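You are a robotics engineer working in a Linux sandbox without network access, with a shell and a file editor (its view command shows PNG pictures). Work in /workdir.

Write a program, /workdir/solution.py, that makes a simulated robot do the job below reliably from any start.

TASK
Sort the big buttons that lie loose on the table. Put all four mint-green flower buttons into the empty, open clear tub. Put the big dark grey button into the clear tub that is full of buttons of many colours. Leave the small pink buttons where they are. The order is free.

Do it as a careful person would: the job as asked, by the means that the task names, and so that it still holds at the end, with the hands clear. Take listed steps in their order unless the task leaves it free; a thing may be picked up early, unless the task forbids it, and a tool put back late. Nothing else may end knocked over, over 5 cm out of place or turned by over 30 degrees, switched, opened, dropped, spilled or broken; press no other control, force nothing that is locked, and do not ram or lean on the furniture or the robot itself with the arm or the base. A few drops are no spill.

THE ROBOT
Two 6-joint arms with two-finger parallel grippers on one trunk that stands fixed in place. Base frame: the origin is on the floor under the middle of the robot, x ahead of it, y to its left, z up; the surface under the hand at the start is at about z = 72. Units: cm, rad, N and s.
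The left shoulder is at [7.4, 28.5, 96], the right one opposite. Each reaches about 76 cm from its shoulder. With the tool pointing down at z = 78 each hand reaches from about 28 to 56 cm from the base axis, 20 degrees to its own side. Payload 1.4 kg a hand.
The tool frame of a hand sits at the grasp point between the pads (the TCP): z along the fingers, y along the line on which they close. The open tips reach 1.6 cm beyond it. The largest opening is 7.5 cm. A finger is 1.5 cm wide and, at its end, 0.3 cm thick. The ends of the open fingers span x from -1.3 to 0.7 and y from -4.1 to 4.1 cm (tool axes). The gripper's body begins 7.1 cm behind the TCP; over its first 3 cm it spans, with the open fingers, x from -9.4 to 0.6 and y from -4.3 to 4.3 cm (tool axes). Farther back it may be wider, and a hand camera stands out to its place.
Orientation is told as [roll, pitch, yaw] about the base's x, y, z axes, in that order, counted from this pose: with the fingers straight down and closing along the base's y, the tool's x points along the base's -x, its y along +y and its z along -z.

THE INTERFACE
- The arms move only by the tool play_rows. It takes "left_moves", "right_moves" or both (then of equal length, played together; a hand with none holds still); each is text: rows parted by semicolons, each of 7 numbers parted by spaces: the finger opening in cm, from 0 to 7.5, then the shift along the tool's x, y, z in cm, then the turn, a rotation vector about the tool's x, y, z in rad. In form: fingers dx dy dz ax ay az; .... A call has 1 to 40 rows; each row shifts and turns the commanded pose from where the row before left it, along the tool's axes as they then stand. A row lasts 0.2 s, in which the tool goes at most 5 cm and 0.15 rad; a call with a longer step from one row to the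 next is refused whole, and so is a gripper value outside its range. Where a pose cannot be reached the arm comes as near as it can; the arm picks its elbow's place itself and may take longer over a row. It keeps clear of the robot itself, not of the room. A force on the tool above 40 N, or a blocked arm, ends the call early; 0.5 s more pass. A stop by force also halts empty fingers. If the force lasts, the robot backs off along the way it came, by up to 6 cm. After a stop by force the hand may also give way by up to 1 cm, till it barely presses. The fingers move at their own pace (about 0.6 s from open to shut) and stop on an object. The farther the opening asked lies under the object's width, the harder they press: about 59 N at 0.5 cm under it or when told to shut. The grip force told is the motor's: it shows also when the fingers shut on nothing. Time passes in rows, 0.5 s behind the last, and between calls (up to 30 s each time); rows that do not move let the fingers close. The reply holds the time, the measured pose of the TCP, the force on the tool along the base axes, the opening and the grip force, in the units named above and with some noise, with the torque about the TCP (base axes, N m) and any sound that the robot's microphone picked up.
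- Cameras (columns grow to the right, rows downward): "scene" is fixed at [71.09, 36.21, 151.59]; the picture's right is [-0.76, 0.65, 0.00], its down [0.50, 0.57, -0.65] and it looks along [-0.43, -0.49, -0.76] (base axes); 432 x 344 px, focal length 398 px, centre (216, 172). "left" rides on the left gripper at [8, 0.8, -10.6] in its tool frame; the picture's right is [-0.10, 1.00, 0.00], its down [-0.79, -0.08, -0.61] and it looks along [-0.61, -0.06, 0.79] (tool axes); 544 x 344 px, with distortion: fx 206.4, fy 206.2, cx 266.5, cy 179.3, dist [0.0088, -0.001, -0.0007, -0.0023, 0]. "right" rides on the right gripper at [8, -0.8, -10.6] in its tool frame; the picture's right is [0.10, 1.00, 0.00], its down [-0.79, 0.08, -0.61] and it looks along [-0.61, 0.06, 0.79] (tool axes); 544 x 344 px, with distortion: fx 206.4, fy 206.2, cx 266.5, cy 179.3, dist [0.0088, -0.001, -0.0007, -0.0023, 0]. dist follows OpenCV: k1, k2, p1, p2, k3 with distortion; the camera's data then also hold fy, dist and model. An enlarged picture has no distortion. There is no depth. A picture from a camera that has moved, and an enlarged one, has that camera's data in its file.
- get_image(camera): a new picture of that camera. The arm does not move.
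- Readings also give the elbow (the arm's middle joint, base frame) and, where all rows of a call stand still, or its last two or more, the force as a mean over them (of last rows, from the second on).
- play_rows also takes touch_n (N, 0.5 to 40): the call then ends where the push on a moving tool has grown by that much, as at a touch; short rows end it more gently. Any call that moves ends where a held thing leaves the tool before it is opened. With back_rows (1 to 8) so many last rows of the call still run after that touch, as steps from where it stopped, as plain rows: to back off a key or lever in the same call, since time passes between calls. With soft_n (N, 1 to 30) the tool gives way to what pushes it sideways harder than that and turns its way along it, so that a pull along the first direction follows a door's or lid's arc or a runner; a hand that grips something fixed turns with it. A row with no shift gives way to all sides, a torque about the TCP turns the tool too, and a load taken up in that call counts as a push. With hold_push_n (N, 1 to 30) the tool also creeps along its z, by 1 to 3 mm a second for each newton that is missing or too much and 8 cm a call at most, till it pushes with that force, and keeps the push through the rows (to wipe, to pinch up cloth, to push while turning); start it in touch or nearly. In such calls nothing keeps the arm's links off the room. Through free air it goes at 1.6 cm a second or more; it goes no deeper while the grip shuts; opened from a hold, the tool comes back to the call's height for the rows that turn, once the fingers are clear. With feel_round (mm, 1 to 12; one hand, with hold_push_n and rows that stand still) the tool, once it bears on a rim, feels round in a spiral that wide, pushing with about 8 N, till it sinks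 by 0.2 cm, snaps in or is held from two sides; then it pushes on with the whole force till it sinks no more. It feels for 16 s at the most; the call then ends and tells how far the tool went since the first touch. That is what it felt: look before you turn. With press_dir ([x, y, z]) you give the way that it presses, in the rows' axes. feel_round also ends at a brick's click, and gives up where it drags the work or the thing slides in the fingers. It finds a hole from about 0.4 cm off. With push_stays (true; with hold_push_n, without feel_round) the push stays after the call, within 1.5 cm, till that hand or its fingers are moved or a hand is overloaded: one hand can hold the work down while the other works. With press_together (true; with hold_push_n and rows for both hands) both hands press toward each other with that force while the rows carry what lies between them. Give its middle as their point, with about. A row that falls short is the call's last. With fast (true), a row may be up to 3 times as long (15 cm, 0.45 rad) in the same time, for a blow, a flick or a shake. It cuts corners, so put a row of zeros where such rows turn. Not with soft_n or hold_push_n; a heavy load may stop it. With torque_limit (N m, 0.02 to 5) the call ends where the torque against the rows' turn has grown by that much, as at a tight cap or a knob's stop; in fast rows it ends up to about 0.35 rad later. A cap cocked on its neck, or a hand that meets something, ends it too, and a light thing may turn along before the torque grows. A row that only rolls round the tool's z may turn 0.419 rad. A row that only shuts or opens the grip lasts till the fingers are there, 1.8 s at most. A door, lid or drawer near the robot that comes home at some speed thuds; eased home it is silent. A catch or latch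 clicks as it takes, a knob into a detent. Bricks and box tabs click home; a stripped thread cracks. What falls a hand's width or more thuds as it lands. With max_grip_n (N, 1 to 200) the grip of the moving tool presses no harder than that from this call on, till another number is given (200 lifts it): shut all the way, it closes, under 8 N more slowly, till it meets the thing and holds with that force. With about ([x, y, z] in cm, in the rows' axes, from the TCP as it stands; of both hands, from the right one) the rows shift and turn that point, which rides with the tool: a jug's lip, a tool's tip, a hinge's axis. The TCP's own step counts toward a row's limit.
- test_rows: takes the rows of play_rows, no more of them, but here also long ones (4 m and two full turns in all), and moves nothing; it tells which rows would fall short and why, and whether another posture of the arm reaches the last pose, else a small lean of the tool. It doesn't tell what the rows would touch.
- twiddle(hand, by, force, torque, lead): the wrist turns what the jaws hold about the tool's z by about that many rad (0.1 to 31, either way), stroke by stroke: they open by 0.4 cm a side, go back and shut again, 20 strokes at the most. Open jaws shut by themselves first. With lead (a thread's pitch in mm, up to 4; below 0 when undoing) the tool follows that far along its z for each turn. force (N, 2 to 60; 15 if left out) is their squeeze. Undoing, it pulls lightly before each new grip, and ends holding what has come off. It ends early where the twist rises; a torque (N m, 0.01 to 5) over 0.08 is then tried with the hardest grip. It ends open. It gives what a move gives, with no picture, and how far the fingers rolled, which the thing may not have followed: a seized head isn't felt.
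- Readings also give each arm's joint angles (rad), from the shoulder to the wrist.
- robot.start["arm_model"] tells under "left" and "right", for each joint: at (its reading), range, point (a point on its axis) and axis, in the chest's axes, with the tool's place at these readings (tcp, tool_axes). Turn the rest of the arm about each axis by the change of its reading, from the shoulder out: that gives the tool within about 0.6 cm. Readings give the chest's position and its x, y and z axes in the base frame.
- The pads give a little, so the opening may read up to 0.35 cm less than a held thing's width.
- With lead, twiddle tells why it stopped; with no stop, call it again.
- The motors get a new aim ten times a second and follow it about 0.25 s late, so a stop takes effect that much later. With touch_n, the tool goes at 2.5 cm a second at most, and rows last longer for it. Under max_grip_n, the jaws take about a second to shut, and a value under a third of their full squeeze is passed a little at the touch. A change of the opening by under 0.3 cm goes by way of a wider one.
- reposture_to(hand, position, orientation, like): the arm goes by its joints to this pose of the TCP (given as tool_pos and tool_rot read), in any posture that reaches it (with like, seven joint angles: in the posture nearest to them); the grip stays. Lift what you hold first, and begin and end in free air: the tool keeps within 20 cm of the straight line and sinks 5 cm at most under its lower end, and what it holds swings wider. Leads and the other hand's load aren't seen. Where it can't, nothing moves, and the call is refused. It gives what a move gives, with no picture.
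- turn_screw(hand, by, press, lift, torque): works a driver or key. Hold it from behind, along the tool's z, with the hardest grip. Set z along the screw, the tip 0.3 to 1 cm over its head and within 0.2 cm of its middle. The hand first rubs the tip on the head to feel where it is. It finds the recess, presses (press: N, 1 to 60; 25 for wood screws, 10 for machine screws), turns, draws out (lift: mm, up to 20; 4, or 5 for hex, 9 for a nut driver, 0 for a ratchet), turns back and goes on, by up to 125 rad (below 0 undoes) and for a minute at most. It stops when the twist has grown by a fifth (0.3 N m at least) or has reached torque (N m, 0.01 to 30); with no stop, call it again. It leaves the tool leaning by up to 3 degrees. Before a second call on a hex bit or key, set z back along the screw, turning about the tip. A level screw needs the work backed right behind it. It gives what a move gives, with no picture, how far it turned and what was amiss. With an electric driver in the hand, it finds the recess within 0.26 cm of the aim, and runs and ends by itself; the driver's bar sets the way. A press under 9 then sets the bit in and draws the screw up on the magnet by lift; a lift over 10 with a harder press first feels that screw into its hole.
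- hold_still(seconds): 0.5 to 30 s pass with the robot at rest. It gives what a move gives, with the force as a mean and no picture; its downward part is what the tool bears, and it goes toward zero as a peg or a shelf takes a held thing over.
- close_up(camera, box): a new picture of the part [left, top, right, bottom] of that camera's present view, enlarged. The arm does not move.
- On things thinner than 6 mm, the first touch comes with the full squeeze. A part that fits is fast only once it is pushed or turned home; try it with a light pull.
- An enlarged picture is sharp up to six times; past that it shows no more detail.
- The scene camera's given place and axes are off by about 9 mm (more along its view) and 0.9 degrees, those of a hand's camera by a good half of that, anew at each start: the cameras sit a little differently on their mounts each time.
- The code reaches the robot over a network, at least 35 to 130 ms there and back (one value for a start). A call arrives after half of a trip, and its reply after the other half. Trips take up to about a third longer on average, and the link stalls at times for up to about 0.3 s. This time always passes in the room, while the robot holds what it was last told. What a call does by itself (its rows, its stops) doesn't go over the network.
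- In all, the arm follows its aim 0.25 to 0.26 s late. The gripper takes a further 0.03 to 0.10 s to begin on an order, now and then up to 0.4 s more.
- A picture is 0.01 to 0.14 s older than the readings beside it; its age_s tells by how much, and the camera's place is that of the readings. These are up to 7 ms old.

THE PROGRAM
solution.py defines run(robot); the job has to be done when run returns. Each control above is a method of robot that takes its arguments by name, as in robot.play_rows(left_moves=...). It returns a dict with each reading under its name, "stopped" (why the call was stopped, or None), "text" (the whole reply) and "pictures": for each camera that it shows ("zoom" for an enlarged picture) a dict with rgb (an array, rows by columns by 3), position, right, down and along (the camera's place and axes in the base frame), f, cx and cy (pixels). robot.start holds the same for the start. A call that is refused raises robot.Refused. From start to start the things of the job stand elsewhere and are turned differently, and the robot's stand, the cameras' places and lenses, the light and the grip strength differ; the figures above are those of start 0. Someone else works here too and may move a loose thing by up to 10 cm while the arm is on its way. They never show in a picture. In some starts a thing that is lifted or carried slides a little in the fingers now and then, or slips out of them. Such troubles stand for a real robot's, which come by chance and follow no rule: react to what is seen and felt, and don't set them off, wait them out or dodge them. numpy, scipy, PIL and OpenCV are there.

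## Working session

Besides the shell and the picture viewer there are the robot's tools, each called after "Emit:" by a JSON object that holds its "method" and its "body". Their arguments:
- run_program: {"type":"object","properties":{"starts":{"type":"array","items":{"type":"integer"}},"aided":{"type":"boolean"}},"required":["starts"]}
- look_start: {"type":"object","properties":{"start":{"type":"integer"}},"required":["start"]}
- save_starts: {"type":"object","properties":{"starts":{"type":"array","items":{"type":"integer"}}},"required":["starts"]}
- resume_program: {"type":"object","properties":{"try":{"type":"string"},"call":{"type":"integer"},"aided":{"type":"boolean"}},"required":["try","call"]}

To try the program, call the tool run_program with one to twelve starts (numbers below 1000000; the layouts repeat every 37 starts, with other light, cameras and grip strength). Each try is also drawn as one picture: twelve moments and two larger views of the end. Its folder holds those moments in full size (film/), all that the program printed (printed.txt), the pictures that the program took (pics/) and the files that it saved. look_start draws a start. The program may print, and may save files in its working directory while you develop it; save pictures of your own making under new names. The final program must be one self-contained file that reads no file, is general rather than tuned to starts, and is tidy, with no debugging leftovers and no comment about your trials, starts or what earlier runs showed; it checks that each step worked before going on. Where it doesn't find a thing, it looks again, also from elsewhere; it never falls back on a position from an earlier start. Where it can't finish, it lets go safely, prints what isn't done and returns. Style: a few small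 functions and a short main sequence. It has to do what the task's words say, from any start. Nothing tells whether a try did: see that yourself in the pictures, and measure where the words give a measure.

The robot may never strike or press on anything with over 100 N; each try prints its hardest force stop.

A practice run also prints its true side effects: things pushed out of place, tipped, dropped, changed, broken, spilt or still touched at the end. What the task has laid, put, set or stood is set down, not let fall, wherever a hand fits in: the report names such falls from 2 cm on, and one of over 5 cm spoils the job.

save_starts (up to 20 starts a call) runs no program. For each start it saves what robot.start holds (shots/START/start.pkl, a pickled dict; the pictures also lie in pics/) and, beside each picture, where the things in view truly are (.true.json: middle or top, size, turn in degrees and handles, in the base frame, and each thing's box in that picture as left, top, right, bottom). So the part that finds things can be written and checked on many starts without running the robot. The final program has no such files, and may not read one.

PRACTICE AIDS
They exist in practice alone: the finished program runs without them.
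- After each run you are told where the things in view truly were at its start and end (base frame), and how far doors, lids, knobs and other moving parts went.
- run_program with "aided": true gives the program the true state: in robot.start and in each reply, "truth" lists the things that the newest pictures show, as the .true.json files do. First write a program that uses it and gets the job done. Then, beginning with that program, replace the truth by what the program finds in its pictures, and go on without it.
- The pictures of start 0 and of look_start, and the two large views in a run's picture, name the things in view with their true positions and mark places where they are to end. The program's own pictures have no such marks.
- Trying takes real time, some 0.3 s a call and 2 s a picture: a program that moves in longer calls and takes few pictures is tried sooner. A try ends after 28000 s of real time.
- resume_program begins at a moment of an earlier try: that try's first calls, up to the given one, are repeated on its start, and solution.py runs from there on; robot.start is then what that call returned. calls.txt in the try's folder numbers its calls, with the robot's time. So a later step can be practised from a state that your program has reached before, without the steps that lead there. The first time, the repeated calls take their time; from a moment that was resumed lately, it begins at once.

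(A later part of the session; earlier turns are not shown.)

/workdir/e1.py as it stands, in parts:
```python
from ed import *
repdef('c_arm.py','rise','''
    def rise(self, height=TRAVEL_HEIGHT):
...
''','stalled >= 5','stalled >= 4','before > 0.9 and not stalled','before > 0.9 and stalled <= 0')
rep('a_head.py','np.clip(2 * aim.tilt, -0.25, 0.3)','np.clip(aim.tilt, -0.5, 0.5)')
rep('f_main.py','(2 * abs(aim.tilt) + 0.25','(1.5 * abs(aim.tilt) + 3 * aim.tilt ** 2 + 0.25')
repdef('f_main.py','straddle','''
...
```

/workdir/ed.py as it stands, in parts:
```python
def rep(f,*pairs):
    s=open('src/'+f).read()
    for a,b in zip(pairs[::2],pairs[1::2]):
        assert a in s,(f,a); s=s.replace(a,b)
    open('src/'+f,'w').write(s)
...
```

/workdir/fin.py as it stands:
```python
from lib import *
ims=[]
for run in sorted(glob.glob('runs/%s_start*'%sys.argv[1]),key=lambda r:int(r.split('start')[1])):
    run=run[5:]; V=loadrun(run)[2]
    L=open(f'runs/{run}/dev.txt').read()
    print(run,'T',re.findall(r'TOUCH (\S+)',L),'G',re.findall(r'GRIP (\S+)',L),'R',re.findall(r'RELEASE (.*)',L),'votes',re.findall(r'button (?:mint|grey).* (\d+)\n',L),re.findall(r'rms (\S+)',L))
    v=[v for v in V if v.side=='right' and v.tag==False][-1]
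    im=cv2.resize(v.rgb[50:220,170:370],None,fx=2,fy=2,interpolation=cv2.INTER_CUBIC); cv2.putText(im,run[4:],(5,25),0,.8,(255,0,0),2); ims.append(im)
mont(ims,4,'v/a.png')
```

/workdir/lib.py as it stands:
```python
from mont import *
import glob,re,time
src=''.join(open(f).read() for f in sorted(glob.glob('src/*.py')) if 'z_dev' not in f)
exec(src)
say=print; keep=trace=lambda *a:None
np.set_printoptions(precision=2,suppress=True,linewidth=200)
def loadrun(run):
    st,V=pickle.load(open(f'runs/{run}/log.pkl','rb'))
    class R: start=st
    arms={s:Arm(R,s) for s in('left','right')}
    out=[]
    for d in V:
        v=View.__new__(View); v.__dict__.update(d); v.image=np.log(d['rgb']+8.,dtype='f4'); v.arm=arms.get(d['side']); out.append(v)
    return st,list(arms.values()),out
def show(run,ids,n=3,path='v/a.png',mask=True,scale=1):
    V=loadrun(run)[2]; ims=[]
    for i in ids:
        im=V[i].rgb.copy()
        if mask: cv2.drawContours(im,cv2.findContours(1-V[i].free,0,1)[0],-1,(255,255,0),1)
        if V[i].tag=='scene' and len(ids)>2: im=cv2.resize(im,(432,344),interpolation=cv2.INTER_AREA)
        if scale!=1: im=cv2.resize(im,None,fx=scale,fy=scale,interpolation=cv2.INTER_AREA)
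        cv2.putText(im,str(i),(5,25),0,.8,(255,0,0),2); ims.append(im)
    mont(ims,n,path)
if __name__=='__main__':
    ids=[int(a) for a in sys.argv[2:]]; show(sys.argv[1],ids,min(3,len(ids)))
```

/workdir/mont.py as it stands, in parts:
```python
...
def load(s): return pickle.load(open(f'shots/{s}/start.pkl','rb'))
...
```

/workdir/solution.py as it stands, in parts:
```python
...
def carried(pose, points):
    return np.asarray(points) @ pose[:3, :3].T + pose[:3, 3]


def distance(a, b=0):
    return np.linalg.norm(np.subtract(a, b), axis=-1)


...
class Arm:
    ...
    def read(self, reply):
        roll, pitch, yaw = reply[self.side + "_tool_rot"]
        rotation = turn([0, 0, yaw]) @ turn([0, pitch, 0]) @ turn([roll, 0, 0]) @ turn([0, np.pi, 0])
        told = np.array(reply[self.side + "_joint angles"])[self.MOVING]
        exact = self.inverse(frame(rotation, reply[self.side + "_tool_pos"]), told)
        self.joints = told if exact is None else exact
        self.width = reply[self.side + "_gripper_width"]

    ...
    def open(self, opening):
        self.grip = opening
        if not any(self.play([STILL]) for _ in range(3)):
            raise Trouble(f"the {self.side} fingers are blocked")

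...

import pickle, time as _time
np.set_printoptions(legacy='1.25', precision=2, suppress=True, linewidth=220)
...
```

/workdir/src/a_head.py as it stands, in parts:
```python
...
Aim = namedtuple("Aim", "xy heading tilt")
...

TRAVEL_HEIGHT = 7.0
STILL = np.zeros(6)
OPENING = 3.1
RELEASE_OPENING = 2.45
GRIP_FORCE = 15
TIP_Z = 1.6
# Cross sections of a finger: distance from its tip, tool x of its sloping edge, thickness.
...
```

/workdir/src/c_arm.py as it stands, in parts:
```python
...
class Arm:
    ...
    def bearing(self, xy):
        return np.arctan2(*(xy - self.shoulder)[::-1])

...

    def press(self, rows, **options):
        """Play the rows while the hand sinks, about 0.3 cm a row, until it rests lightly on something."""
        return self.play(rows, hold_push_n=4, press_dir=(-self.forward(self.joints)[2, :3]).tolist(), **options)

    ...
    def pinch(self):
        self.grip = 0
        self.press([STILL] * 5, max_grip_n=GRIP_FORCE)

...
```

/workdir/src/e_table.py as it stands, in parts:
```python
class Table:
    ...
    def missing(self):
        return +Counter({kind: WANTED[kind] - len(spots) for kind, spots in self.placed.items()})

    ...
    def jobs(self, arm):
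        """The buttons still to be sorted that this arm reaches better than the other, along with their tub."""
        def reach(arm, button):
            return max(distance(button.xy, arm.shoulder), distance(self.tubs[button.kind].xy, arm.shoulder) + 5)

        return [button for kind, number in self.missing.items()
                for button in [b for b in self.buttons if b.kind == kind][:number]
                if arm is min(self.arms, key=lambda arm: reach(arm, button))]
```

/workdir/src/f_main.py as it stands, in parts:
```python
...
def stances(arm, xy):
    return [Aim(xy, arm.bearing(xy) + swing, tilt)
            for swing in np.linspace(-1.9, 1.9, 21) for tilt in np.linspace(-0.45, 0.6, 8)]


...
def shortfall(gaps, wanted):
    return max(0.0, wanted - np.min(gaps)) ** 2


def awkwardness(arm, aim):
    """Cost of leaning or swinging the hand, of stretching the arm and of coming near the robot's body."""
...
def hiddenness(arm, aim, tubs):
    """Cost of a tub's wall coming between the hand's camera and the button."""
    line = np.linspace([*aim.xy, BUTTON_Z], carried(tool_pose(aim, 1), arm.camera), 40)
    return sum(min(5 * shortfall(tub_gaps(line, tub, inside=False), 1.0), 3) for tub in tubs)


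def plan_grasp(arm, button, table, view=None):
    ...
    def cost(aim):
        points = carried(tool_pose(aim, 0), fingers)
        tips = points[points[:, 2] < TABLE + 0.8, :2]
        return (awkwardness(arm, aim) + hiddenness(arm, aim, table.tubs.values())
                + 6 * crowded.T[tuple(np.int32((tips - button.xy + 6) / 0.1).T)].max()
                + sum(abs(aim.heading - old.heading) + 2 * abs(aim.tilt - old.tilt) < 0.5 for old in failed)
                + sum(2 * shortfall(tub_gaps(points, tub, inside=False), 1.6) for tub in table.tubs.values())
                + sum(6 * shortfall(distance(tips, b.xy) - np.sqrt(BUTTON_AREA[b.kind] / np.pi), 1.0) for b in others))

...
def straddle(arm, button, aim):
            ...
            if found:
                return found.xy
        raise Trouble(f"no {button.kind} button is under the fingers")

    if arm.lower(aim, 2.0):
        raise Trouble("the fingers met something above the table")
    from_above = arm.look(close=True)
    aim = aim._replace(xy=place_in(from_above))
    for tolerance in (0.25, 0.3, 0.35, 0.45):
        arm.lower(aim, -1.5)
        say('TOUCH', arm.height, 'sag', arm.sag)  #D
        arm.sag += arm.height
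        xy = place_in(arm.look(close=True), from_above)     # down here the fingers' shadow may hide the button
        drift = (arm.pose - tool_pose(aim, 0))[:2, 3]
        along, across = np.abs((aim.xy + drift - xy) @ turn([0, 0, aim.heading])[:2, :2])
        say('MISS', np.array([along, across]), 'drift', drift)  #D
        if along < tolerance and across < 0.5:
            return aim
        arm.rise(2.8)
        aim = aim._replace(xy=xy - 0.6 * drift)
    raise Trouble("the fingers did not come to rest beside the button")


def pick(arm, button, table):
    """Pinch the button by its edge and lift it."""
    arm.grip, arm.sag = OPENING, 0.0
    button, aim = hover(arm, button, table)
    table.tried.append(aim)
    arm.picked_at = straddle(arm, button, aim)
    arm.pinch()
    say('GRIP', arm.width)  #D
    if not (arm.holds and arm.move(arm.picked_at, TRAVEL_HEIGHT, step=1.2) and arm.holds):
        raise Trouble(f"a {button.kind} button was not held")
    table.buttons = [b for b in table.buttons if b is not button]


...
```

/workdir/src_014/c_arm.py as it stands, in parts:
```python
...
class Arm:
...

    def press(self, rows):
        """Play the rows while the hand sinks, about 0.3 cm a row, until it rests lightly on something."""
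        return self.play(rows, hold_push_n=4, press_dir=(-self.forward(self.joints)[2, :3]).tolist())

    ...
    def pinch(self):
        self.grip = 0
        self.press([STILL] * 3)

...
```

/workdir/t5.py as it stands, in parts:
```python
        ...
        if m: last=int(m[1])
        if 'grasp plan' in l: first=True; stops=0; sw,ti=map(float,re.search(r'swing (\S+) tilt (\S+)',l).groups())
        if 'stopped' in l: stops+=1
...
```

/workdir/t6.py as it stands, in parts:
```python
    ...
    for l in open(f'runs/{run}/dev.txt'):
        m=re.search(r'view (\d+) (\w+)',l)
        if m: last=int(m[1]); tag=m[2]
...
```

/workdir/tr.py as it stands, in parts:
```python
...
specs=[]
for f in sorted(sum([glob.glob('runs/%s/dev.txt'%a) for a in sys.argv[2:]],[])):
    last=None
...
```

Emit:
{"method": "run_program", "body": {"starts": [36,30,29,27,34,89]}}

```text
start 36: the program ran to its end; ended at 440 s after 309 calls; force stops 0; side effects: none; picture: runs/017_start36/film.png
truly, at the start (base frame, cm): 18 mm spare flower button middle [37.5, 0.7, 72.2], turned -48.0 degrees; sorting tub middle [54.6, -17.6, 74.0], turned -121.0 degrees; 18 mm spare flower button middle [36.2, -17.5, 72.2], turned -72.0 degrees; 18 mm spare flower button middle [33.3, -7.3, 72.2], turned 73.0 degrees; 18 mm spare flower button middle [32.5, -30.0, 72.2], turned 73.0 degrees; 18 mm spare button middle [41.1, 18.1, 72.2], turned 59.0 degrees; mixed button tub top [39.1, 11.5, 72.2], turned 90.0 degrees; 12.5 mm flower button middle [33.9, 8.6, 72.7], turned 90.0 degrees; 12.5 mm button middle [35.2, 8.7, 72.9], turned 161.0 degrees; 12.5 mm domed button middle [33.3, 10.3, 72.6], turned -120.0 degrees; 12.5 mm button middle [34.7, 10.9, 72.9], turned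 92.0 degrees; 15 mm flower button middle [36.2, 8.5, 72.7], turned 121.0 degrees; 15 mm domed button middle [34.8, 9.9, 72.7], turned -167.0 degrees; 15 mm domed button middle [33.7, 11.0, 72.6], turned -93.0 degrees; 12.5 mm button middle [36.7, 9.5, 72.9], turned 159.0 degrees; 15 mm flower button middle [37.7, 8.5, 73.0], turned -171.0 degrees
truly, at the end (base frame, cm): 18 mm spare flower button middle [55.2, -19.3, 72.4], turned 0.0 degrees; sorting tub middle [54.6, -17.6, 74.0], turned -121.0 degrees; 18 mm spare flower button middle [52.6, -17.5, 72.6], turned -35.0 degrees; 18 mm spare flower button middle [53.7, -18.2, 72.4], turned 88.0 degrees; 18 mm spare flower button middle [52.1, -16.0, 72.6], turned 45.0 degrees; 18 mm spare button middle [39.7, 11.4, 73.5], turned -32.0 degrees; mixed button tub top [39.1, 11.5, 72.2], turned 90.0 degrees; 15 mm button middle [34.6, 14.4, 72.7], turned 1.0 degrees; 15 mm button middle [33.5, 13.8, 72.7], turned -100.0 degrees; 15 mm flower button middle [37.1, 14.5, 73.0], turned 121.0 degrees; 15 mm button middle [37.2, 14.5, 72.7], turned 19.0 degrees; 12.5 mm button middle [36.8, 14.5, 72.4], turned 143.0 degrees; 12.5 mm domed button middle [35.0, 13.2, 73.0], turned -94.0 degrees; 12.5 mm domed button middle [35.6, 13.5, 72.8], turned -124.0 degrees; 15 mm flower button middle [35.9, 13.6, 72.5], turned -154.0 degrees; 12.5 mm button middle [33.5, 12.5, 72.4], turned -75.0 degrees
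All big buttons are in their tubs.

start 30: the program ran to its end; ended at 995 s after 713 calls; force stops 0; side effects: none; picture: runs/017_start30/film.png
truly, at the start (base frame, cm): 18 mm spare flower button middle [37.2, -7.9, 72.2], turned 154.0 degrees; sorting tub middle [56.5, -8.1, 74.0], turned 173.0 degrees; 18 mm spare flower button middle [32.0, -7.2, 72.2], turned -138.0 degrees; 18 mm spare flower button middle [33.4, -12.7, 72.2], turned -127.0 degrees; 18 mm spare flower button middle [37.7, -35.0, 72.2], turned -145.0 degrees; 18 mm spare button middle [38.1, 16.0, 72.2], turned -144.0 degrees; mixed button tub top [40.1, 7.9, 72.2], turned 75.0 degrees; 12.5 mm button middle [35.6, 8.5, 72.9], turned 77.0 degrees; 15 mm flower button middle [35.5, 10.0, 72.8], turned 16.0 degrees; 12.5 mm domed button middle [34.2, 8.3, 72.6], turned -136.0 degrees; 12.5 mm domed button middle [36.6, 10.7, 73.0], turned -109.0 degrees; 12.5 mm button middle [35.6, 6.2, 72.9], turned 145.0 degrees; 10 mm button middle [33.8, 6.5, 72.6], turned -22.0 degrees; 12.5 mm flower button middle [34.4, 6.5, 72.7], turned 75.0 degrees; 15 mm domed button middle [34.8, 8.9, 72.6], turned -109.0 degrees; 15 mm button middle [35.3, 11.6, 72.7], turned -115.0 degrees
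truly, at the end (base frame, cm): 18 mm spare flower button middle [55.9, -7.4, 72.4], turned 112.0 degrees; sorting tub middle [56.5, -8.1, 74.0], turned 173.0 degrees; 18 mm spare flower button middle [56.1, -9.6, 72.4], turned -176.0 degrees; 18 mm spare flower button middle [55.1, -10.2, 72.6], turned -168.0 degrees; 18 mm spare flower button middle [58.3, -8.2, 72.4], turned -143.0 degrees; 18 mm spare button middle [40.2, 9.4, 73.1], turned 138.0 degrees; mixed button tub top [40.1, 7.9, 72.2], turned 75.0 degrees
truly, parts that move: scale tare button slides from 0 (shut) to 2 (open) mm: -0 at the start, -0 to -0 on the way, -0 at the end
A step failed: the left arm was stopped on its way.
Not done. Buttons not set down in their tubs: {'grey': 1}.

start 29: the program ran to its end; ended at 425 s after 295 calls; force stops 0; side effects: none; picture: runs/017_start29/film.png
truly, at the start (base frame, cm): 18 mm spare flower button middle [43.8, -5.2, 72.2], turned -100.0 degrees; sorting tub middle [34.3, -15.6, 74.0], turned 79.0 degrees; 18 mm spare flower button middle [41.3, -4.8, 72.2], turned -42.0 degrees; 18 mm spare flower button middle [34.2, -1.3, 72.2], turned 99.0 degrees; 18 mm spare flower button middle [44.3, -30.2, 72.2], turned -152.0 degrees; 18 mm spare button middle [44.2, 24.4, 72.2], turned 170.0 degrees; mixed button tub top [34.8, 11.0, 72.2], turned 104.0 degrees; mixed button tub middle [34.8, 11.0, 74.3], turned 104.0 degrees; 15 mm flower button middle [34.1, 9.3, 73.0], turned -13.0 degrees; 15 mm flower button middle [34.2, 7.7, 73.0], turned -157.0 degrees; 12.5 mm button middle [33.0, 8.4, 72.9], turned 173.0 degrees; 12.5 mm flower button middle [32.7, 9.7, 72.9], turned 88.0 degrees; 12.5 mm button middle [31.7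, 7.3, 72.9], turned 175.0 degrees; 15 mm button middle [35.5, 9.2, 73.0], turned 81.0 degrees; 12.5 mm button middle [30.6, 9.3, 72.9], turned 107.0 degrees; 12.5 mm button middle [36.2, 10.5, 73.1], turned -135.0 degrees
truly, at the end (base frame, cm): 18 mm spare flower button middle [34.4, -17.0, 72.4], turned -32.0 degrees; sorting tub middle [34.3, -15.6, 74.0], turned 79.0 degrees; 18 mm spare flower button middle [32.4, -16.5, 72.4], turned 6.0 degrees; 18 mm spare flower button middle [35.7, -16.8, 72.6], turned 147.0 degrees; 18 mm spare flower button middle [30.9, -14.9, 72.4], turned -140.0 degrees; 18 mm spare button middle [34.9, 10.6, 73.5], turned -162.0 degrees; mixed button tub top [34.8, 11.0, 72.2], turned 104.0 degrees; 15 mm flower button middle [32.1, 13.4, 73.0], turned 136.0 degrees; 12.5 mm domed button middle [34.2, 13.7, 73.2], turned 37.0 degrees; 15 mm button middle [32.2, 13.4, 72.7], turned 33.0 degrees; 12.5 mm button middle [34.7, 14.1, 72.7], turned -120.0 degrees; 15 mm button middle [29.7, 12.7, 72.7], turned 15.0 degrees; 10 mm button middle [35.6, 14.2, 72.9], turned 58.0 degrees; 12.5 mm flower button middle [37.5, 15.0, 72.8], turned -111.0 degrees; 12.5 mm button middle [31.8, 13.4, 72.4], turned 157.0 degrees; 15 mm domed button middle [33.7, 13.3, 73.0], turned -119.0 degrees
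truly, parts that move: scale tare button slides from 0 (shut) to 2 (open) mm: -0 at the start, -0 to -0 on the way, -0 at the end
All big buttons are in their tubs.

start 27: the program ran to its end; ended at 449 s after 337 calls; force stops 0; side effects: none; picture: runs/017_start27/film.png
truly, at the start (base frame, cm): 18 mm spare flower button middle [49.4, -9.4, 72.2], turned -104.0 degrees; sorting tub middle [47.6, -22.7, 74.0], turned 180.0 degrees; 18 mm spare flower button middle [18.9, -10.1, 72.2], turned -54.0 degrees; 18 mm spare flower button middle [21.1, -21.7, 72.2], turned -173.0 degrees; 18 mm spare flower button middle [24.0, -45.1, 72.2], turned 42.0 degrees; 18 mm spare button middle [39.3, 24.2, 72.2], turned -72.0 degrees; mixed button tub top [34.0, 5.2, 72.2], turned -122.0 degrees; mixed button tub middle [34.0, 5.2, 74.3], turned -122.0 degrees; 12.5 mm flower button middle [29.3, 4.4, 72.8], turned 22.0 degrees; 12.5 mm domed button middle [32.4, 2.9, 73.2], turned 170.0 degrees; 10 mm button middle [31.1, 3.6, 72.9], turned -169.0 degrees; 12.5 mm button middle [30.1, 5.3, 72.8], turned -83.0 degrees; 15 mm domed button middle [29.1, 5.6, 72.7], turned 55.0 degrees; 15 mm button middle [29.6, 6.7, 72.8], turned 19.0 degrees; 15 mm flower button middle [31.3, 5.9, 72.8], turned 73.0 degrees; 15 mm domed button middle [27.9, 6.1, 72.5], turned -55.0 degrees
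truly, at the end (base frame, cm): 18 mm spare flower button middle [51.6, -22.9, 72.4], turned -129.0 degrees; sorting tub middle [52.8, -22.9, 74.0], turned 178.0 degrees; 18 mm spare flower button middle [53.4, -24.3, 72.4], turned -130.0 degrees; 18 mm spare flower button middle [52.2, -21.6, 72.6], turned 117.0 degrees; 18 mm spare flower button middle [52.3, -26.0, 72.4], turned -178.0 degrees; 18 mm spare button middle [34.4, 5.2, 73.3], turned -78.0 degrees; mixed button tub top [34.0, 5.2, 72.2], turned -122.0 degrees; shirt button tub lid middle [53.0, -49.0, 75.9], turned -82.0 degrees; sorting tub lid middle [48.5, -37.5, 72.3], turned -6.0 degrees; shirt button tub middle [53.0, -49.0, 74.0], turned -82.0 degrees; 12.5 mm flower button middle [30.6, 10.6, 72.7], turned -41.0 degrees; 15 mm flower button middle [32.0, 10.1, 73.1], turned -85.0 degrees; 12.5 mm domed button middle [31.0, 10.4, 72.4], turned -126.0 degrees; 15 mm flower button middle [31.9, 10.0, 72.8], turned -40.0 degrees; unzipped bag middle [54.9, 27.3, 72.1], its own corners [[56.9, 31.8, 72.1], [51.7, 31.1, 72.0], [52.8, 23.4, 72.1], [57.9, 24.1, 72.1]], 100% lying open; 12.5 mm domed button middle [30.6, 9.3, 72.5], turned 138.0 degrees
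All big buttons are in their tubs.

start 34: the program ran to its end; ended at 439 s after 313 calls; force stops 0; side effects: none; picture: runs/017_start34/film.png
truly, at the start (base frame, cm): 18 mm spare flower button middle [54.6, -7.6, 72.2], turned 34.0 degrees; sorting tub middle [37.5, -20.5, 74.0], turned 97.0 degrees; 18 mm spare flower button middle [28.2, 3.7, 72.2], turned -64.0 degrees; 18 mm spare flower button middle [23.0, -1.6, 72.2], turned -166.0 degrees; 18 mm spare flower button middle [43.9, -34.1, 72.2], turned 176.0 degrees; 18 mm spare button middle [45.2, 33.5, 72.2], turned -168.0 degrees; mixed button tub top [40.1, 4.9, 72.2], turned -17.0 degrees; 15 mm flower button middle [37.6, 7.1, 73.0], turned 82.0 degrees; 12.5 mm button middle [38.6, 9.4, 72.9], turned 53.0 degrees; 12.5 mm flower button middle [37.4, 5.9, 72.8], turned 144.0 degrees; mixed button tub middle [40.1, 4.9, 74.3], turned -17.0 degrees; 15 mm flower button middle [38.1, 8.6, 72.7], turned 14.0 degrees; 12.5 mm button middle [38.9, 7.8, 72.9], turned 52.0 degrees; 15 mm button middle [36.8, 4.6, 72.8], turned 179.0 degrees; 15 mm button middle [38.2, 5.2, 73.0], turned -41.0 degrees; 15 mm flower button middle [39.1, 6.4, 73.0], turned -135.0 degrees
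truly, at the end (base frame, cm): 18 mm spare flower button middle [35.4, -20.8, 72.4], turned 26.0 degrees; sorting tub middle [37.5, -20.5, 74.0], turned 97.0 degrees; 18 mm spare flower button middle [37.2, -20.5, 72.4], turned -119.0 degrees; 18 mm spare flower button middle [38.4, -20.7, 72.6], turned -130.0 degrees; 18 mm spare flower button middle [38.7, -19.0, 72.4], turned 104.0 degrees; 18 mm spare button middle [38.3, 5.1, 73.4], turned 167.0 degrees; mixed button tub top [40.1, 4.9, 72.2], turned -17.0 degrees; shirt button tub lid middle [58.0, -44.0, 75.9], turned -82.0 degrees; 11 mm shirt button middle [56.2, -42.6, 72.4], turned -86.0 degrees; sorting tub lid middle [53.5, -32.5, 72.3], turned -6.0 degrees; 11 mm shirt button middle [56.4, -45.4, 72.4], turned -41.0 degrees; 11 mm shirt button middle [56.4, -43.9, 72.4], turned -8.0 degrees; shirt button tub middle [58.0, -44.0, 74.0], turned -82.0 degrees; 11 mm shirt button middle [58.1, -42.7, 72.4], turned -90.0 degrees; scale tare button middle [53.7, -67.0, 73.9], slid to -0.0 (shut 0.0, open 0.2)
truly, parts that move: scale tare button slides from 0 (shut) to 2 (open) mm: -0 at the start, -0 to -0 on the way, -0 at the end
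All big buttons are in their tubs.

start 89: the program ran to its end; ended at 1114 s after 736 calls; force stops 0; side effects: none; picture: runs/017_start89/film.png
truly, at the start (base frame, cm): 18 mm spare flower button middle [59.2, -10.9, 72.2], turned 124.0 degrees; sorting tub middle [44.5, -17.6, 74.0], turned 27.0 degrees; 18 mm spare flower button middle [53.5, -3.2, 72.2], turned -47.0 degrees; 18 mm spare flower button middle [32.1, -14.7, 72.2], turned 129.0 degrees; 18 mm spare flower button middle [37.0, -28.0, 72.2], turned 70.0 degrees; 18 mm spare button middle [44.0, 24.8, 72.2], turned -108.0 degrees; mixed button tub top [42.4, 7.7, 72.2], turned 71.0 degrees; 12.5 mm domed button middle [36.5, 8.5, 72.6], turned -140.0 degrees; 12.5 mm button middle [38.0, 8.6, 72.9], turned 73.0 degrees; 15 mm flower button middle [38.0, 10.1, 72.8], turned 11.0 degrees; 15 mm button middle [37.9, 11.8, 72.7], turned -120.0 degrees; 10 mm button middle [36.0, 6.8, 72.6], turned -26.0 degrees; 15 mm domed button middle [37.2, 9.1, 72.6], turned -113.0 degrees; 12.5 mm flower button middle [36.6, 6.7, 72.7], turned 70.0 degrees; 12.5 mm domed button middle [39.1, 10.7, 73.0], turned -113.0 degrees; 12.5 mm button middle [37.4, 10.5, 72.4], turned -95.0 degrees
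truly, at the end (base frame, cm): 18 mm spare flower button middle [61.9, -3.1, 72.2], turned 123.0 degrees; sorting tub middle [44.5, -17.6, 74.0], turned 27.0 degrees; 18 mm spare flower button middle [44.5, -19.3, 72.6], turned 65.0 degrees; 18 mm spare flower button middle [44.1, -17.8, 72.4], turned 110.0 degrees; 18 mm spare flower button middle [43.3, -16.4, 72.5], turned 107.0 degrees; 18 mm spare button middle [41.8, 7.8, 73.3], turned -114.0 degrees; mixed button tub top [42.4, 7.7, 72.2], turned 71.0 degrees
truly, parts that move: scale tare button slides from 0 (shut) to 2 (open) mm: -0 at the start, -0 to -0 on the way, -0 at the end
A step failed: a mint button was not held.
A step failed: no mint button is under the fingers.
A step failed: a mint button is out of reach.
A step failed: a mint button is out of reach.
A step failed: a mint button is out of reach.
A step failed: a mint button is out of reach.
A step failed: a mint button is out of reach.
A step failed: a mint button is out of reach.
A step failed: a mint button is out of reach.
A step failed: a mint button is out of reach.
Not done. Buttons not set down in their tubs: {'mint': 1}.
```

```bash
cd /workdir && python3 fin.py 017 | cut -c1-260; grep -B22 -m1 TROUBLE runs/017_start30/dev.txt | sed 's/array//g; s/  */ /g' | cut -c1-220;  grep -E "button (mint|grey)|grasp plan|MISS|TOUCH|GRIP|TROUBLE|test" runs/017_start89/dev.txt | cut -c1-140 | head -52; grep -B1 "out of reach" runs/017_start89/dev.txt | cut -c1-150 | head -6
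```

```text
017_start27 T ['-0.07', '0.48', '-0.01', '0.07', '0.81', '-0.01', '-0.02', '0.25'] G ['1.71', '1.60', '1.62', '1.62', '1.57'] R ['2.06', '0.66', '0.89', '0.95', '0.69'] votes ['12', '8', '4', '4', '4'] ['0.45']
017_start29 T ['0.12', '0.87', '-0.03', '0.77', '-0.02', '0.81', '-0.02', '0.64'] G ['1.63', '1.63', '1.63', '1.63', '1.60'] R ['1.88', '0.98', '0.52', '0.92', '0.91'] votes ['11', '10', '10', '9', '8'] ['0.44']
017_start30 T ['0.07', '0.04', '0.18', '0.02', '0.17', '0.15', '0.05', '-0.02'] G ['1.64', '1.58', '1.61', '1.55', '1.61'] R ['0.47', '0.91', '0.90', '0.69'] votes ['12', '11', '9', '7', '7'] ['0.32']
017_start34 T ['0.19', '-0.03', '0.31', '-0.04', '0.42', '-0.03', '0.18', '0.38', '-0.01'] G ['1.67', '1.58', '1.58', '1.63', '1.58'] R ['1.97', '0.88', '0.92', '0.95', '0.92'] votes ['11', '9', '8', '7', '6'] ['0.37']
017_start36 T ['0.12', '-0.06', '0.30', '0.00', '0.48', '-0.03', '0.08', '-0.08'] G ['1.63', '1.60', '1.56', '1.56', '1.63'] R ['2.04', '0.72', '0.90', '0.74', '0.97'] votes ['11', '10', '8', '7', '6'] ['0.40']
017_start89 T ['0.27', '0.79', '-0.00', '0.39', '0.36', '0.78', '0.00'] G ['1.66', '0.00', '1.63', '1.63', '1.63'] R ['1.99', '0.93', '0.86', '0.53'] votes ['13', '11', '9', '8', '7', '11', '11', '11', '4', '9', '12', '10', '4', '9', '3', '11', '11', '5'] ['0.
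[137] view 21 True
[137] sight [37.47 15.58] [('grey', ([ 0.12, -0.03]), 2.59)]
[137] MISS [0.29 0.44] drift [-0.19 0.45]
[138] l 4 dz -2.68 h 1.43 err [0.09 0.34] [-0.9 0.1 -0.5] w 3.10 F [1.0, 0.7, -2.2] 
[140] l 3 dz -1.31 h 2.77 err [0.54 0.5 ] [-1.3 0.2 -0.7] w 3.10 F [3.6, 0.7, -2.9] 
[141] l 3 dz -0.01 h 2.57 err [ 0.04 -0.2 ] [ 0.4 -0. 0.2] w 3.10 F [-2.0, 0.6, 1.9] P 
[142] l 3 dz 0.08 h 1.67 err [-0.23 -0.01] [-0. -0.1 0. ] w 3.10 F [-4.5, 0.1, 3.2] P 
[143] l 2 dz 0.15 h 1.13 err [-0.3 -0.14] [ 0.3 -0. 0.2] w 3.10 F [-1.3, -0.5, 1.7] P 
[144] l 2 dz 0.17 h 0.65 err [-0.14 -0.11] [ 0.3 -0.1 -0.3] w 3.10 F [-1.4, 0.7, 1.6] P 
[145] l 2 dz 0.00 h 0.11 err [-0.32 -0.08] [ 0.2 -0.1 -0.3] w 3.10 F [-0.3, 1.3, 2.4] P 
[146] l 2 dz 0.00 h 0.05 err [-0.36 -0.09] [ 0.2 -0.1 -0.3] w 3.10 F [-1.9, 0.2, 4.8] P 
[147] l 2 dz 0.00 h 0.04 err [-0.35 -0.08] [ 0.2 -0.1 -0.3] w 3.10 F [-2.5, 1.9, 7.3] P 
[147] TOUCH 0.04 sag 0.07
[147] view 22 True
[147] sight [37.47 15.58] [('grey', ([-0.09, -0.06]), 2.68)]
[147] MISS [0.26 0.46] drift [0.19 0.36]
[151] l 6 dz 0.00 h -0.06 err [-0.05 -0.1 ] [ 0.1 1.6 -0.4] w 1.64 F [-3.2, 1.1, 7.5] P 
[151] GRIP 1.64
[153] l 8 dz -7.29 h 5.12 err [-0.45 0.63] [-1.1 -1.2 -0.1] w 1.64 F [-1.9, -0.2, -2.2] 
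[153] release plan [0. 0.] swing 0.38 tilt -0.00 cost 0.18 gap 1.60
[155] l 3 dz -1.82 h 6.92 err [0.13 0.62] [-1. -1.3 -0.1] w 1.64 F [0.1, 0.2, -2.6] 
[158] l 12 dz 1.13 h 7.57 err [0.4 2.16] [ 2.7 1.6 -17.7] w 0.00 F [-2.0, 1.3, -0.8] stopped in row 11 (left hand): the held thing left the tool; the commanded pose is now the measured one 
[158] TROUBLE the left arm was stopped on its way
[106] button mint [53.41 -2.99] 2.10 13
[106] button mint [ 59.03 -10.33] 2.30 11
[106] button mint [ 32.   -14.61] 2.10 9
[106] button grey [43.85 25.04] 2.50 8
[106] button mint [ 36.96 -27.96] 2.10 7
[106] grasp plan [43.85 25.04] swing 0.00 tilt -0.00 cost 0.00
[118] grasp plan [44.17 24.82] swing 0.00 tilt -0.00 cost 0.00
[136] TOUCH 0.27 sag 0.00
[136] MISS [0.2  0.07] drift [0.05 0.02]
[139] GRIP 1.66
[173] grasp plan [53.41 -2.99] swing 0.00 tilt 0.30 cost 0.73
[181] grasp plan [54.22 -2.68] swing 0.00 tilt 0.45 cost 1.28
[197] TOUCH 0.79 sag 0.00
[197] MISS [1.23 0.16] drift [-0.06  0.03]
[210] TOUCH -0.00 sag 0.79
[210] MISS [0.25 0.02] drift [0.15 0.07]
[213] GRIP 0.00
[213] TROUBLE a mint button was not held
[219] grasp plan [ 59.03 -10.33] swing -0.57 tilt 0.45 cost 5.62
[223] grasp plan [ 60.24 -11.15] swing 0.00 tilt 0.45 cost 1.28
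[236] TROUBLE no mint button is under the fingers
[239] grasp plan [ 32.   -14.61] swing -0.38 tilt -0.00 cost 0.10
[245] grasp plan [ 32.28 -14.49] swing 0.38 tilt -0.00 cost 0.10
[264] TOUCH 0.39 sag 0.00
[264] MISS [0.14 0.12] drift [-0.14  0.02]
[267] GRIP 1.63
[292] grasp plan [ 36.96 -27.96] swing 0.00 tilt -0.00 cost 0.00
[298] grasp plan [ 37.32 -27.99] swing -0.19 tilt -0.00 cost 0.05
[317] TOUCH 0.36 sag 0.00
[317] MISS [0.17 0.04] drift [-0.06 -0.  ]
[320] GRIP 1.63
[413] button mint [50.1  -6.29] 2.00 11
[413] button mint [61.49 -2.82] 2.20 11
[422] grasp plan [50.1  -6.29] swing 0.00 tilt 0.15 cost 0.29
[430] grasp plan [50.68 -6.13] swing 0.00 tilt 0.15 cost 0.35
[446] TOUCH 0.78 sag 0.00
[446] MISS [0.7  0.04] drift [0.08 0.02]
[459] TOUCH 0.00 sag 0.78
[459] MISS [0.03 0.16] drift [-0.09  0.11]
[462] GRIP 1.63
[493] grasp plan [61.49 -2.82] swing 0.00 tilt 0.60 cost 2.02
[499] TROUBLE a mint button is out of reach
[567] button mint [61.82 -2.9 ] 2.30 11
[567] button mint [60.62 -1.84] 2.10 4
[578] grasp plan [61.82 -2.9 ] swing -0.38 tilt 0.60 cost 9.06
[587] TROUBLE a mint button is out of reach
[656] button mint [61.81 -2.9 ] 2.40 9
[664] grasp plan [61.81 -2.9 ] swing 0.00 tilt 0.60 cost 2.05
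[673] TROUBLE a mint button is out of reach
[742] button mint [61.62 -2.45] 2.30 12
[751] grasp plan [61.62 -2.45] swing 0.00 tilt 0.60 cost 2.06
[759] TROUBLE a mint button is out of reach
[499] sight [61.49 -2.82] [('mint', array([1.68, 0.54]), 2.23)]
[499] TROUBLE a mint button is out of reach
--
[587] sight [61.82 -2.9 ] [('mint', array([1.61, 0.01]), 2.14)]
[587] TROUBLE a mint button is out of reach
--
```

```bash
cd /workdir && cat sh2.py | head -30 && cat > t8.py <<'E'
import pickle,numpy as np,glob,re,sys,cv2
exec(open('solution.py').read().split('import pickle, time as _time')[0])
rows=[];ims=[]
for f in sorted(sum([glob.glob('runs/%s/dev.txt'%a) for a in sys.argv[2:]],[])):
    L=open(f).read().splitlines(); V=None; tilt=0
    for i,l in enumerate(L):
        if 'grasp plan' in l: tilt=float(re.search(r'tilt (\S+)',l)[1])
        m=re.search(r'view (\d+)',l)
        if m: last=int(m[1])
        if 'sight' in l and 'view' in L[i-1]: sight=l
        if 'GRIP' in l and tilt>=float(sys.argv[1]):
            if V is None: V=pickle.load(open(f[:-7]+'log.pkl','rb'))[1]
            v=V[last]; w=float(l.split()[-1])
            base=np.array(re.search(r'sight \[([^\]]*)\]',sight)[1].split(),float)
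            offs=[np.array(x.split(','),float) for x in re.findall(r"array\(\[([^\]]*)\]",sight)]
            xy=base+min(offs,key=distance) if offs else base*np.nan
            tool=v['tool']; corner=carried(tool,[0.6,0,1.6]); h=-tool[:2,0]/distance(tool[:2,0])
            al=(xy-corner[:2])@h
            e0=re.search(r'err \[([^\]]*)\] \[([^\]]*)\].*F (\[.*?\])',[x for x in L[:i-1] if ' err ' in x][-1]); e1=re.search(r'err \[([^\]]*)\] \[([^\]]*)\]',L[i-1])
            print(f.split('/')[1],last,'tilt',tilt,'d %.0f'%distance(xy,[7.4,28.5 if v['side']=='left' else -28.5]),'along %.2f'%al,'w',w,'slide %.2f'%(float(e1[1].split()[0])-float(e0[1].split()[0])),e0[3])
            def crop(v,r):
                p=carried(np.linalg.inv(v['pose']),carried(v['tool'],[0.3,0,1.6]))@v['lens'].T; p=p[:2]/p[2]; s=v['lens'][0,0]/14*r
                return cv2.warpAffine(v['rgb'],np.array([[80/s,0,80-p[0]*80/s],[0,80/s,50-p[1]*80/s]]),(160,100),flags=cv2.INTER_CUBIC)
            im=np.vstack([crop(v,2.2),crop(V[last+1],2.2)]); im=np.uint8(255*(im/255)**0.6); cv2.putText(im,f.split('/')[1].replace('start','')+' %.2f'%tilt,(2,12),0,0.4,(255,0,0),1); ims.append(im)
n=10; ims+=[0*ims[0]]*(-len(ims)%n)
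cv2.imwrite('v/a.png',np.vstack([np.hstack(ims[i:i+n]) for i in range(0,len(ims),n)])[:,:,::-1])
E
python3 t8.py 0.29 '013_*' '014_*' '015_*' '017_*'
```

```text
from lib import *
def multi(specs,n=3,path='v/a.png',scale=1):
    ims=[];cache={}
    for sp in specs:
        run,i=sp.split(':'); 
        if run not in cache: cache[run]=loadrun(run)[2]
        for j in i.split(','):
            v=cache[run][int(j)]; im=v.rgb.copy()
            cv2.drawContours(im,cv2.findContours(1-v.free,0,1)[0],-1,(255,255,0),1)
            if v.tag=='scene': im=cv2.resize(im,(432,344),interpolation=cv2.INTER_AREA)
            cv2.putText(im,run[-7:]+':'+j,(5,25),0,.8,(255,0,0),2)
            if scale!=1: im=cv2.resize(im,None,fx=scale,fy=scale,interpolation=cv2.INTER_AREA)
            ims.append(im)
    mont(ims,min(n,len(ims)),path)
if __name__=='__main__': multi(sys.argv[1:])
013_start10 33 tilt 0.3 d 50 along 0.17 w 1.5 slide -0.34 [-7.8, -5.5, 6.1]
013_start21 23 tilt 0.3 d 51 along 0.52 w 1.54 slide -0.11 [-4.2, -1.7, 5.2]
013_start25 93 tilt 0.45 d 53 along 0.26 w 1.51 slide -0.63 [-11.4, -5.2, 7.3]
013_start4 24 tilt 0.3 d 49 along 0.42 w 1.54 slide -0.52 [3.0, 3.2, 2.7]
013_start5 39 tilt 0.6 d 23 along 0.16 w 0.0 slide -0.02 [-2.7, -1.0, 12.4]
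013_start5 64 tilt 0.6 d 25 along 0.30 w 1.5 slide -0.64 [-1.3, -0.6, -2.2]
014_start25 65 tilt 0.45 d 53 along -0.04 w 1.55 slide -0.47 [-8.0, -4.5, 6.6]
014_start46 22 tilt 0.45 d 53 along -0.04 w 1.62 slide -0.02 [-2.2, 0.2, 4.5]
014_start52 29 tilt 0.3 d 53 along 0.54 w 1.54 slide -0.26 [-6.4, -3.0, 5.9]
014_start52 66 tilt 0.45 d 55 along 0.00 w 1.56 slide -0.47 [-0.2, -0.7, 5.4]
014_start58 26 tilt 0.3 d 51 along 0.17 w 1.55 slide -1.45 [-5.4, -2.6, 4.4]
015_start47 31 tilt 0.3 d 50 along 0.21 w 1.52 slide -0.29 [-7.8, -5.6, 5.4]
015_start59 24 tilt 0.3 d 53 along 0.20 w 1.56 slide -0.11 [-5.4, -2.3, 6.0]
015_start62 27 tilt 0.3 d 53 along 0.21 w 1.56 slide -0.45 [-0.7, -0.4, 3.1]
015_start89 25 tilt 0.45 d 53 along 0.08 w 1.55 slide -0.48 [-4.6, -2.8, 5.3]
015_start89 31 tilt 0.45 d 55 along 0.36 w 0.0 slide -0.15 [-7.5, -2.9, 5.1]
015_start89 71 tilt 0.6 d 58 along 0.33 w 1.52 slide -0.87 [-7.9, -2.4, 5.4]
017_start34 28 tilt 0.3 d 50 along 0.41 w 1.58 slide -0.57 [-1.8, -0.9, 6.0]
017_start89 27 tilt 0.45 d 53 along -0.13 w 0.0 slide -0.39 [-3.8, -1.7, 5.3]
```

View /workdir/v/a.png

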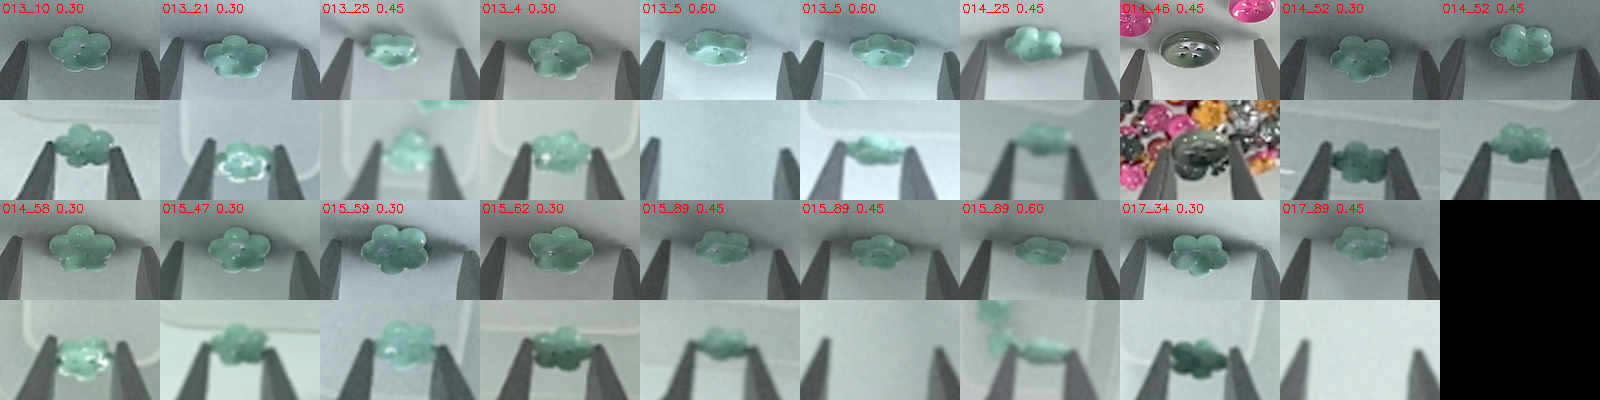

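```bash
cd /workdir && grep -E "follow mint" runs/017_start27/dev.txt | sed 's/array//g; s/np.float[0-9]*//g' | cut -c1-130; python3 - <<'E'
from ed import *
rep('a_head.py','GRIP_FORCE = 15\n','','TRAVEL_HEIGHT = 7.0\n','TRAVEL_HEIGHT = 7.0\nTILTS = (-0.45, -0.3, -0.15, 0, 0.15, 0.23, 0.3, 0.38, 0.45, 0.53, 0.6, 0.7, 0.8)\n')
rep('c_arm.py','''    def press(self, rows, **options):''','''    def press(self, rows):''',
'''.tolist(), **options)''','''.tolist())''',
'''self.press([STILL] * 5, max_grip_n=GRIP_FORCE)''','''self.press([STILL] * 3)''')
rep('f_main.py',
'''    return [Aim(xy, arm.bearing(xy) + swing, tilt)
            for swing in np.linspace(-1.9, 1.9, 21) for tilt in np.linspace(-0.45, 0.6, 8)]''',
'''    return [Aim(xy, arm.bearing(xy) + swing, tilt) for swing in np.linspace(-1.9, 1.9, 21) for tilt in TILTS]''',
'''    for tolerance in (0.25, 0.3, 0.35, 0.45):
''','''    pad = 1 - 0.8 * max(aim.tilt, 0)        # less of a leaning fingertip reaches down to the button
    for tolerance in (0.25, 0.3, 0.3, 0.35, 0.45):
''',
'along < tolerance and','along < tolerance * pad and',
'arm.grip, arm.sag = OPENING, 0.0','arm.grip, arm.sag = OPENING, np.clip(arm.sag, 0, 0.6)',
'''        return (awkwardness(arm, aim) + hiddenness(arm, aim, table.tubs.values())
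''','''        return (awkwardness(arm, aim) + hiddenness(arm, aim, table.tubs.values()) + 10 * shortfall(0.3, aim.tilt)
''')
rep('e_table.py','''        return [button for kind, number in self.missing.items()
                for button in [b for b in self.buttons if b.kind == kind][:number]
                if arm is min(self.arms, key=lambda arm: reach(arm, button))]
''','''        buttons = [button for kind, number in self.missing.items()
                   for button in [b for b in self.buttons if b.kind == kind][:number]
                   if arm is min(self.arms, key=lambda arm: reach(arm, button))]
        return sorted(buttons, key=lambda button: distance(button.xy, arm.shoulder))
''')
E
python3 build.py && python3 t7.py | cut -c1-230
```

```text
[174] follow mint [ 47.6 -21.2] [(([ 53.4, -21.6]), 1.53588974175501, 0.4889686, 0.04793999)]
[214] follow mint [ 47.6 -21.2] [(([ 52.4, -21.6]), 1.6057029118347832, 0.35441422, 0.1040731)]
[224] follow mint [ 47.6 -21.2] [(([ 50.2, -32.8]), 1.4660765716752369, 0.4699786, 0.08184808), (([ 52.4, -21.6]), 1.5358897417550
[232] follow mint [ 52.4 -21.6] [(([ 52.6, -21.4]), 1.6057029118347832, 0.5282076, 0.060557388)]
[249] follow mint [ 52.6 -21.4] [(([ 52.8, -21.4]), 1.53588974175501, 0.487377, 0.09802862)]
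[291] follow mint [ 52.8 -21.4] [(([ 53. , -21.6]), 1.53588974175501, 0.53895223, 0.101166576)]
[307] follow mint [ 53.  -21.6] [(([ 53.2, -21.6]), 1.53588974175501, 0.49493495, 0.1490461)]
[366] follow mint [ 53.2 -21.6] [(([ 52.6, -21.4]), 1.53588974175501, 0.5655192, 0.14762779)]
[382] follow mint [ 52.6 -21.4] [(([ 52.6, -21.4]), 1.53588974175501, 0.48654124, 0.1917599)]
[422] follow mint [ 52.6 -21.4] [(([ 52.8, -21.4]), 1.6057029118347832, 0.5391606, 0.2352546)]
[440] follow mint [ 52.8 -21.4] [(([ 53. , -21.2]), 1.53588974175501, 0.44724426, 0.22790188)]
875 lines
36 [ 1.9  -0.3   1.09  0.62 40.32]
30 [ 1.33 -0.15  1.29  0.76 33.71]
(19, -17.8) [ 0.76  0.   18.46 22.28 19.3 ]
(18.9, -10.1) [ 0.38  0.   20.24 23.48 18.09]
(21.1, -21.7) [ 0.76  0.   14.62 20.45 19.38]
(20.7, 3.9) [ 0.19  0.   27.17 26.48 19.69]
(20.4, -29.6) [ 1.33  0.   15.11 21.73 19.45]
(19.3, -9.9) [ 0.38  0.   19.95 23.16 18.41]
(22.4, -3.3) [ 0.    0.   20.59 24.2  18.83]
(17, -25) [ 0.95 -0.45 18.86 24.28 17.3 ]
('grey', 'grey') 0 0:0.00/1.3/-0.4 30:-0.30/1.1/0.7 60:-0.30/1.1/0.7 90:-0.30/1.1/0.7 120:-0.30/1.0/0.7 150:0.60/0.7/2.0 180:-0.30/0.4/0.8 210:-0.30/1.1/0.8 240:-0.30/1.0/0.7 270:-0.30/0.8/0.8 300:0.00/1.4/-0.4 330:0.00/0.5/0.8
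('grey', 'grey') 0.8 0:0.00/1.5/-0.4 30:-0.30/1.2/0.7 60:-0.30/1.1/0.7 90:-0.30/0.8/1.0 120:0.70/1.0/2.0 150:0.70/1.1/2.0 180:0.60/0.8/2.0 210:-0.30/1.1/0.8 240:-0.30/1.1/0.7 270:-0.15/1.0/0.5 300:0.00/1.3/-0.4 330:0.00/1.3/-0.4
('grey', 'grey') 1.57 0:0.00/1.2/-0.4 30:0.00/1.4/-0.4 60:-0.30/1.1/0.8 90:-0.30/1.2/0.7 120:0.00/0.6/0.8 150:0.70/1.1/2.0 180:-0.30/0.3/0.8 210:-0.30/0.4/0.7 240:-0.30/1.3/0.7 270:-0.30/0.7/0.8 300:0.00/0.7/0.7 330:0.00/1.3/-0.4
('grey', 'grey') 2.4 0:0.00/0.6/0.6 30:-0.30/1.0/0.7 60:-0.30/1.1/0.7 90:-0.30/1.3/0.7 120:-0.15/0.2/0.9 150:0.70/1.1/2.0 180:-0.30/1.2/0.7 210:-0.30/1.0/0.7 240:-0.30/1.1/0.7 270:-0.30/1.2/0.8 300:0.00/1.5/-0.4 330:0.00/0.8/-0.3
('grey', 'mint') 0 0:0.45/-0.2/-1.7 180:-0.30/0.8/0.7 210:0.60/0.7/2.0 240:-0.30/0.4/0.9 270:-0.30/0.5/0.9 300:-0.30/0.6/0.8 330:-0.30/0.4/0.8
('grey', 'mint') 0.8 0:0.45/-0.4/2.0 180:-0.30/1.2/0.7 210:0.70/1.1/2.0 240:0.70/1.1/2.0 270:-0.30/1.2/0.7 300:-0.30/1.1/0.7 330:-0.30/0.8/0.7
('grey', 'mint') 1.57 0:0.38/0.1/-1.5 180:-0.30/0.7/0.7 210:-0.30/0.6/0.7 240:0.60/0.8/2.0 270:-0.30/0.6/0.9 300:-0.30/1.2/0.6 330:0.23/0.4/-1.0
('grey', 'mint') 2.4 0:0.38/0.1/-1.1 180:-0.30/0.5/0.9 210:0.70/0.9/2.0 240:0.70/1.1/2.0 270:0.70/1.2/2.0 300:-0.30/1.2/0.6 330:-0.30/0.4/0.7
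('mint', 'mint') 0 0:0.00/1.2/-0.1 30:0.00/0.7/0.7 60:-0.30/1.1/0.8 90:-0.30/1.1/0.8 120:-0.30/1.1/0.8 150:-0.30/1.1/0.8 180:0.60/0.7/2.0 210:0.60/0.9/2.0 240:-0.30/1.1/0.8 270:-0.30/1.1/0.8 300:-0.30/1.2/0.8 330:-0.15/0.9/0.7
('mint', 'mint') 0.8 0:0.00/0.8/0.6 30:0.00/1.4/-0.1 60:-0.15/1.1/0.4 90:-0.30/1.3/0.8 120:-0.30/1.1/0.8 150:-0.30/1.1/0.8 180:-0.30/0.8/0.8 210:0.60/0.7/2.0 240:-0.15/0.4/0.6 270:-0.30/1.2/0.8 300:-0.30/1.1/0.8 330:-0.30/1.1/0.8
('mint', 'mint') 1.57 0:-0.15/1.1/0.3 30:-0.15/1.3/0.3 60:-0.15/0.8/0.8 90:-0.30/1.0/0.8 120:-0.30/1.3/0.8 150:0.60/0.7/2.0 180:0.60/0.7/2.0 210:0.60/0.7/2.0 240:-0.30/1.0/1.0 270:-0.30/1.2/0.8 300:-0.30/1.2/0.8 330:-0.15/1.2/0.3
('mint', 'mint') 2.4 0:0.00/0.8/0.8 30:-0.15/1.1/0.3 60:0.00/1.4/-0.1 90:-0.30/1.2/0.8 120:-0.30/1.2/0.8 150:-0.30/1.1/0.8 180:0.60/0.9/2.0 210:0.70/1.0/2.0 240:-0.30/0.2/1.1 270:-0.30/1.1/0.8 300:-0.30/1.2/0.8 330:-0.30/1.1/0.8
```

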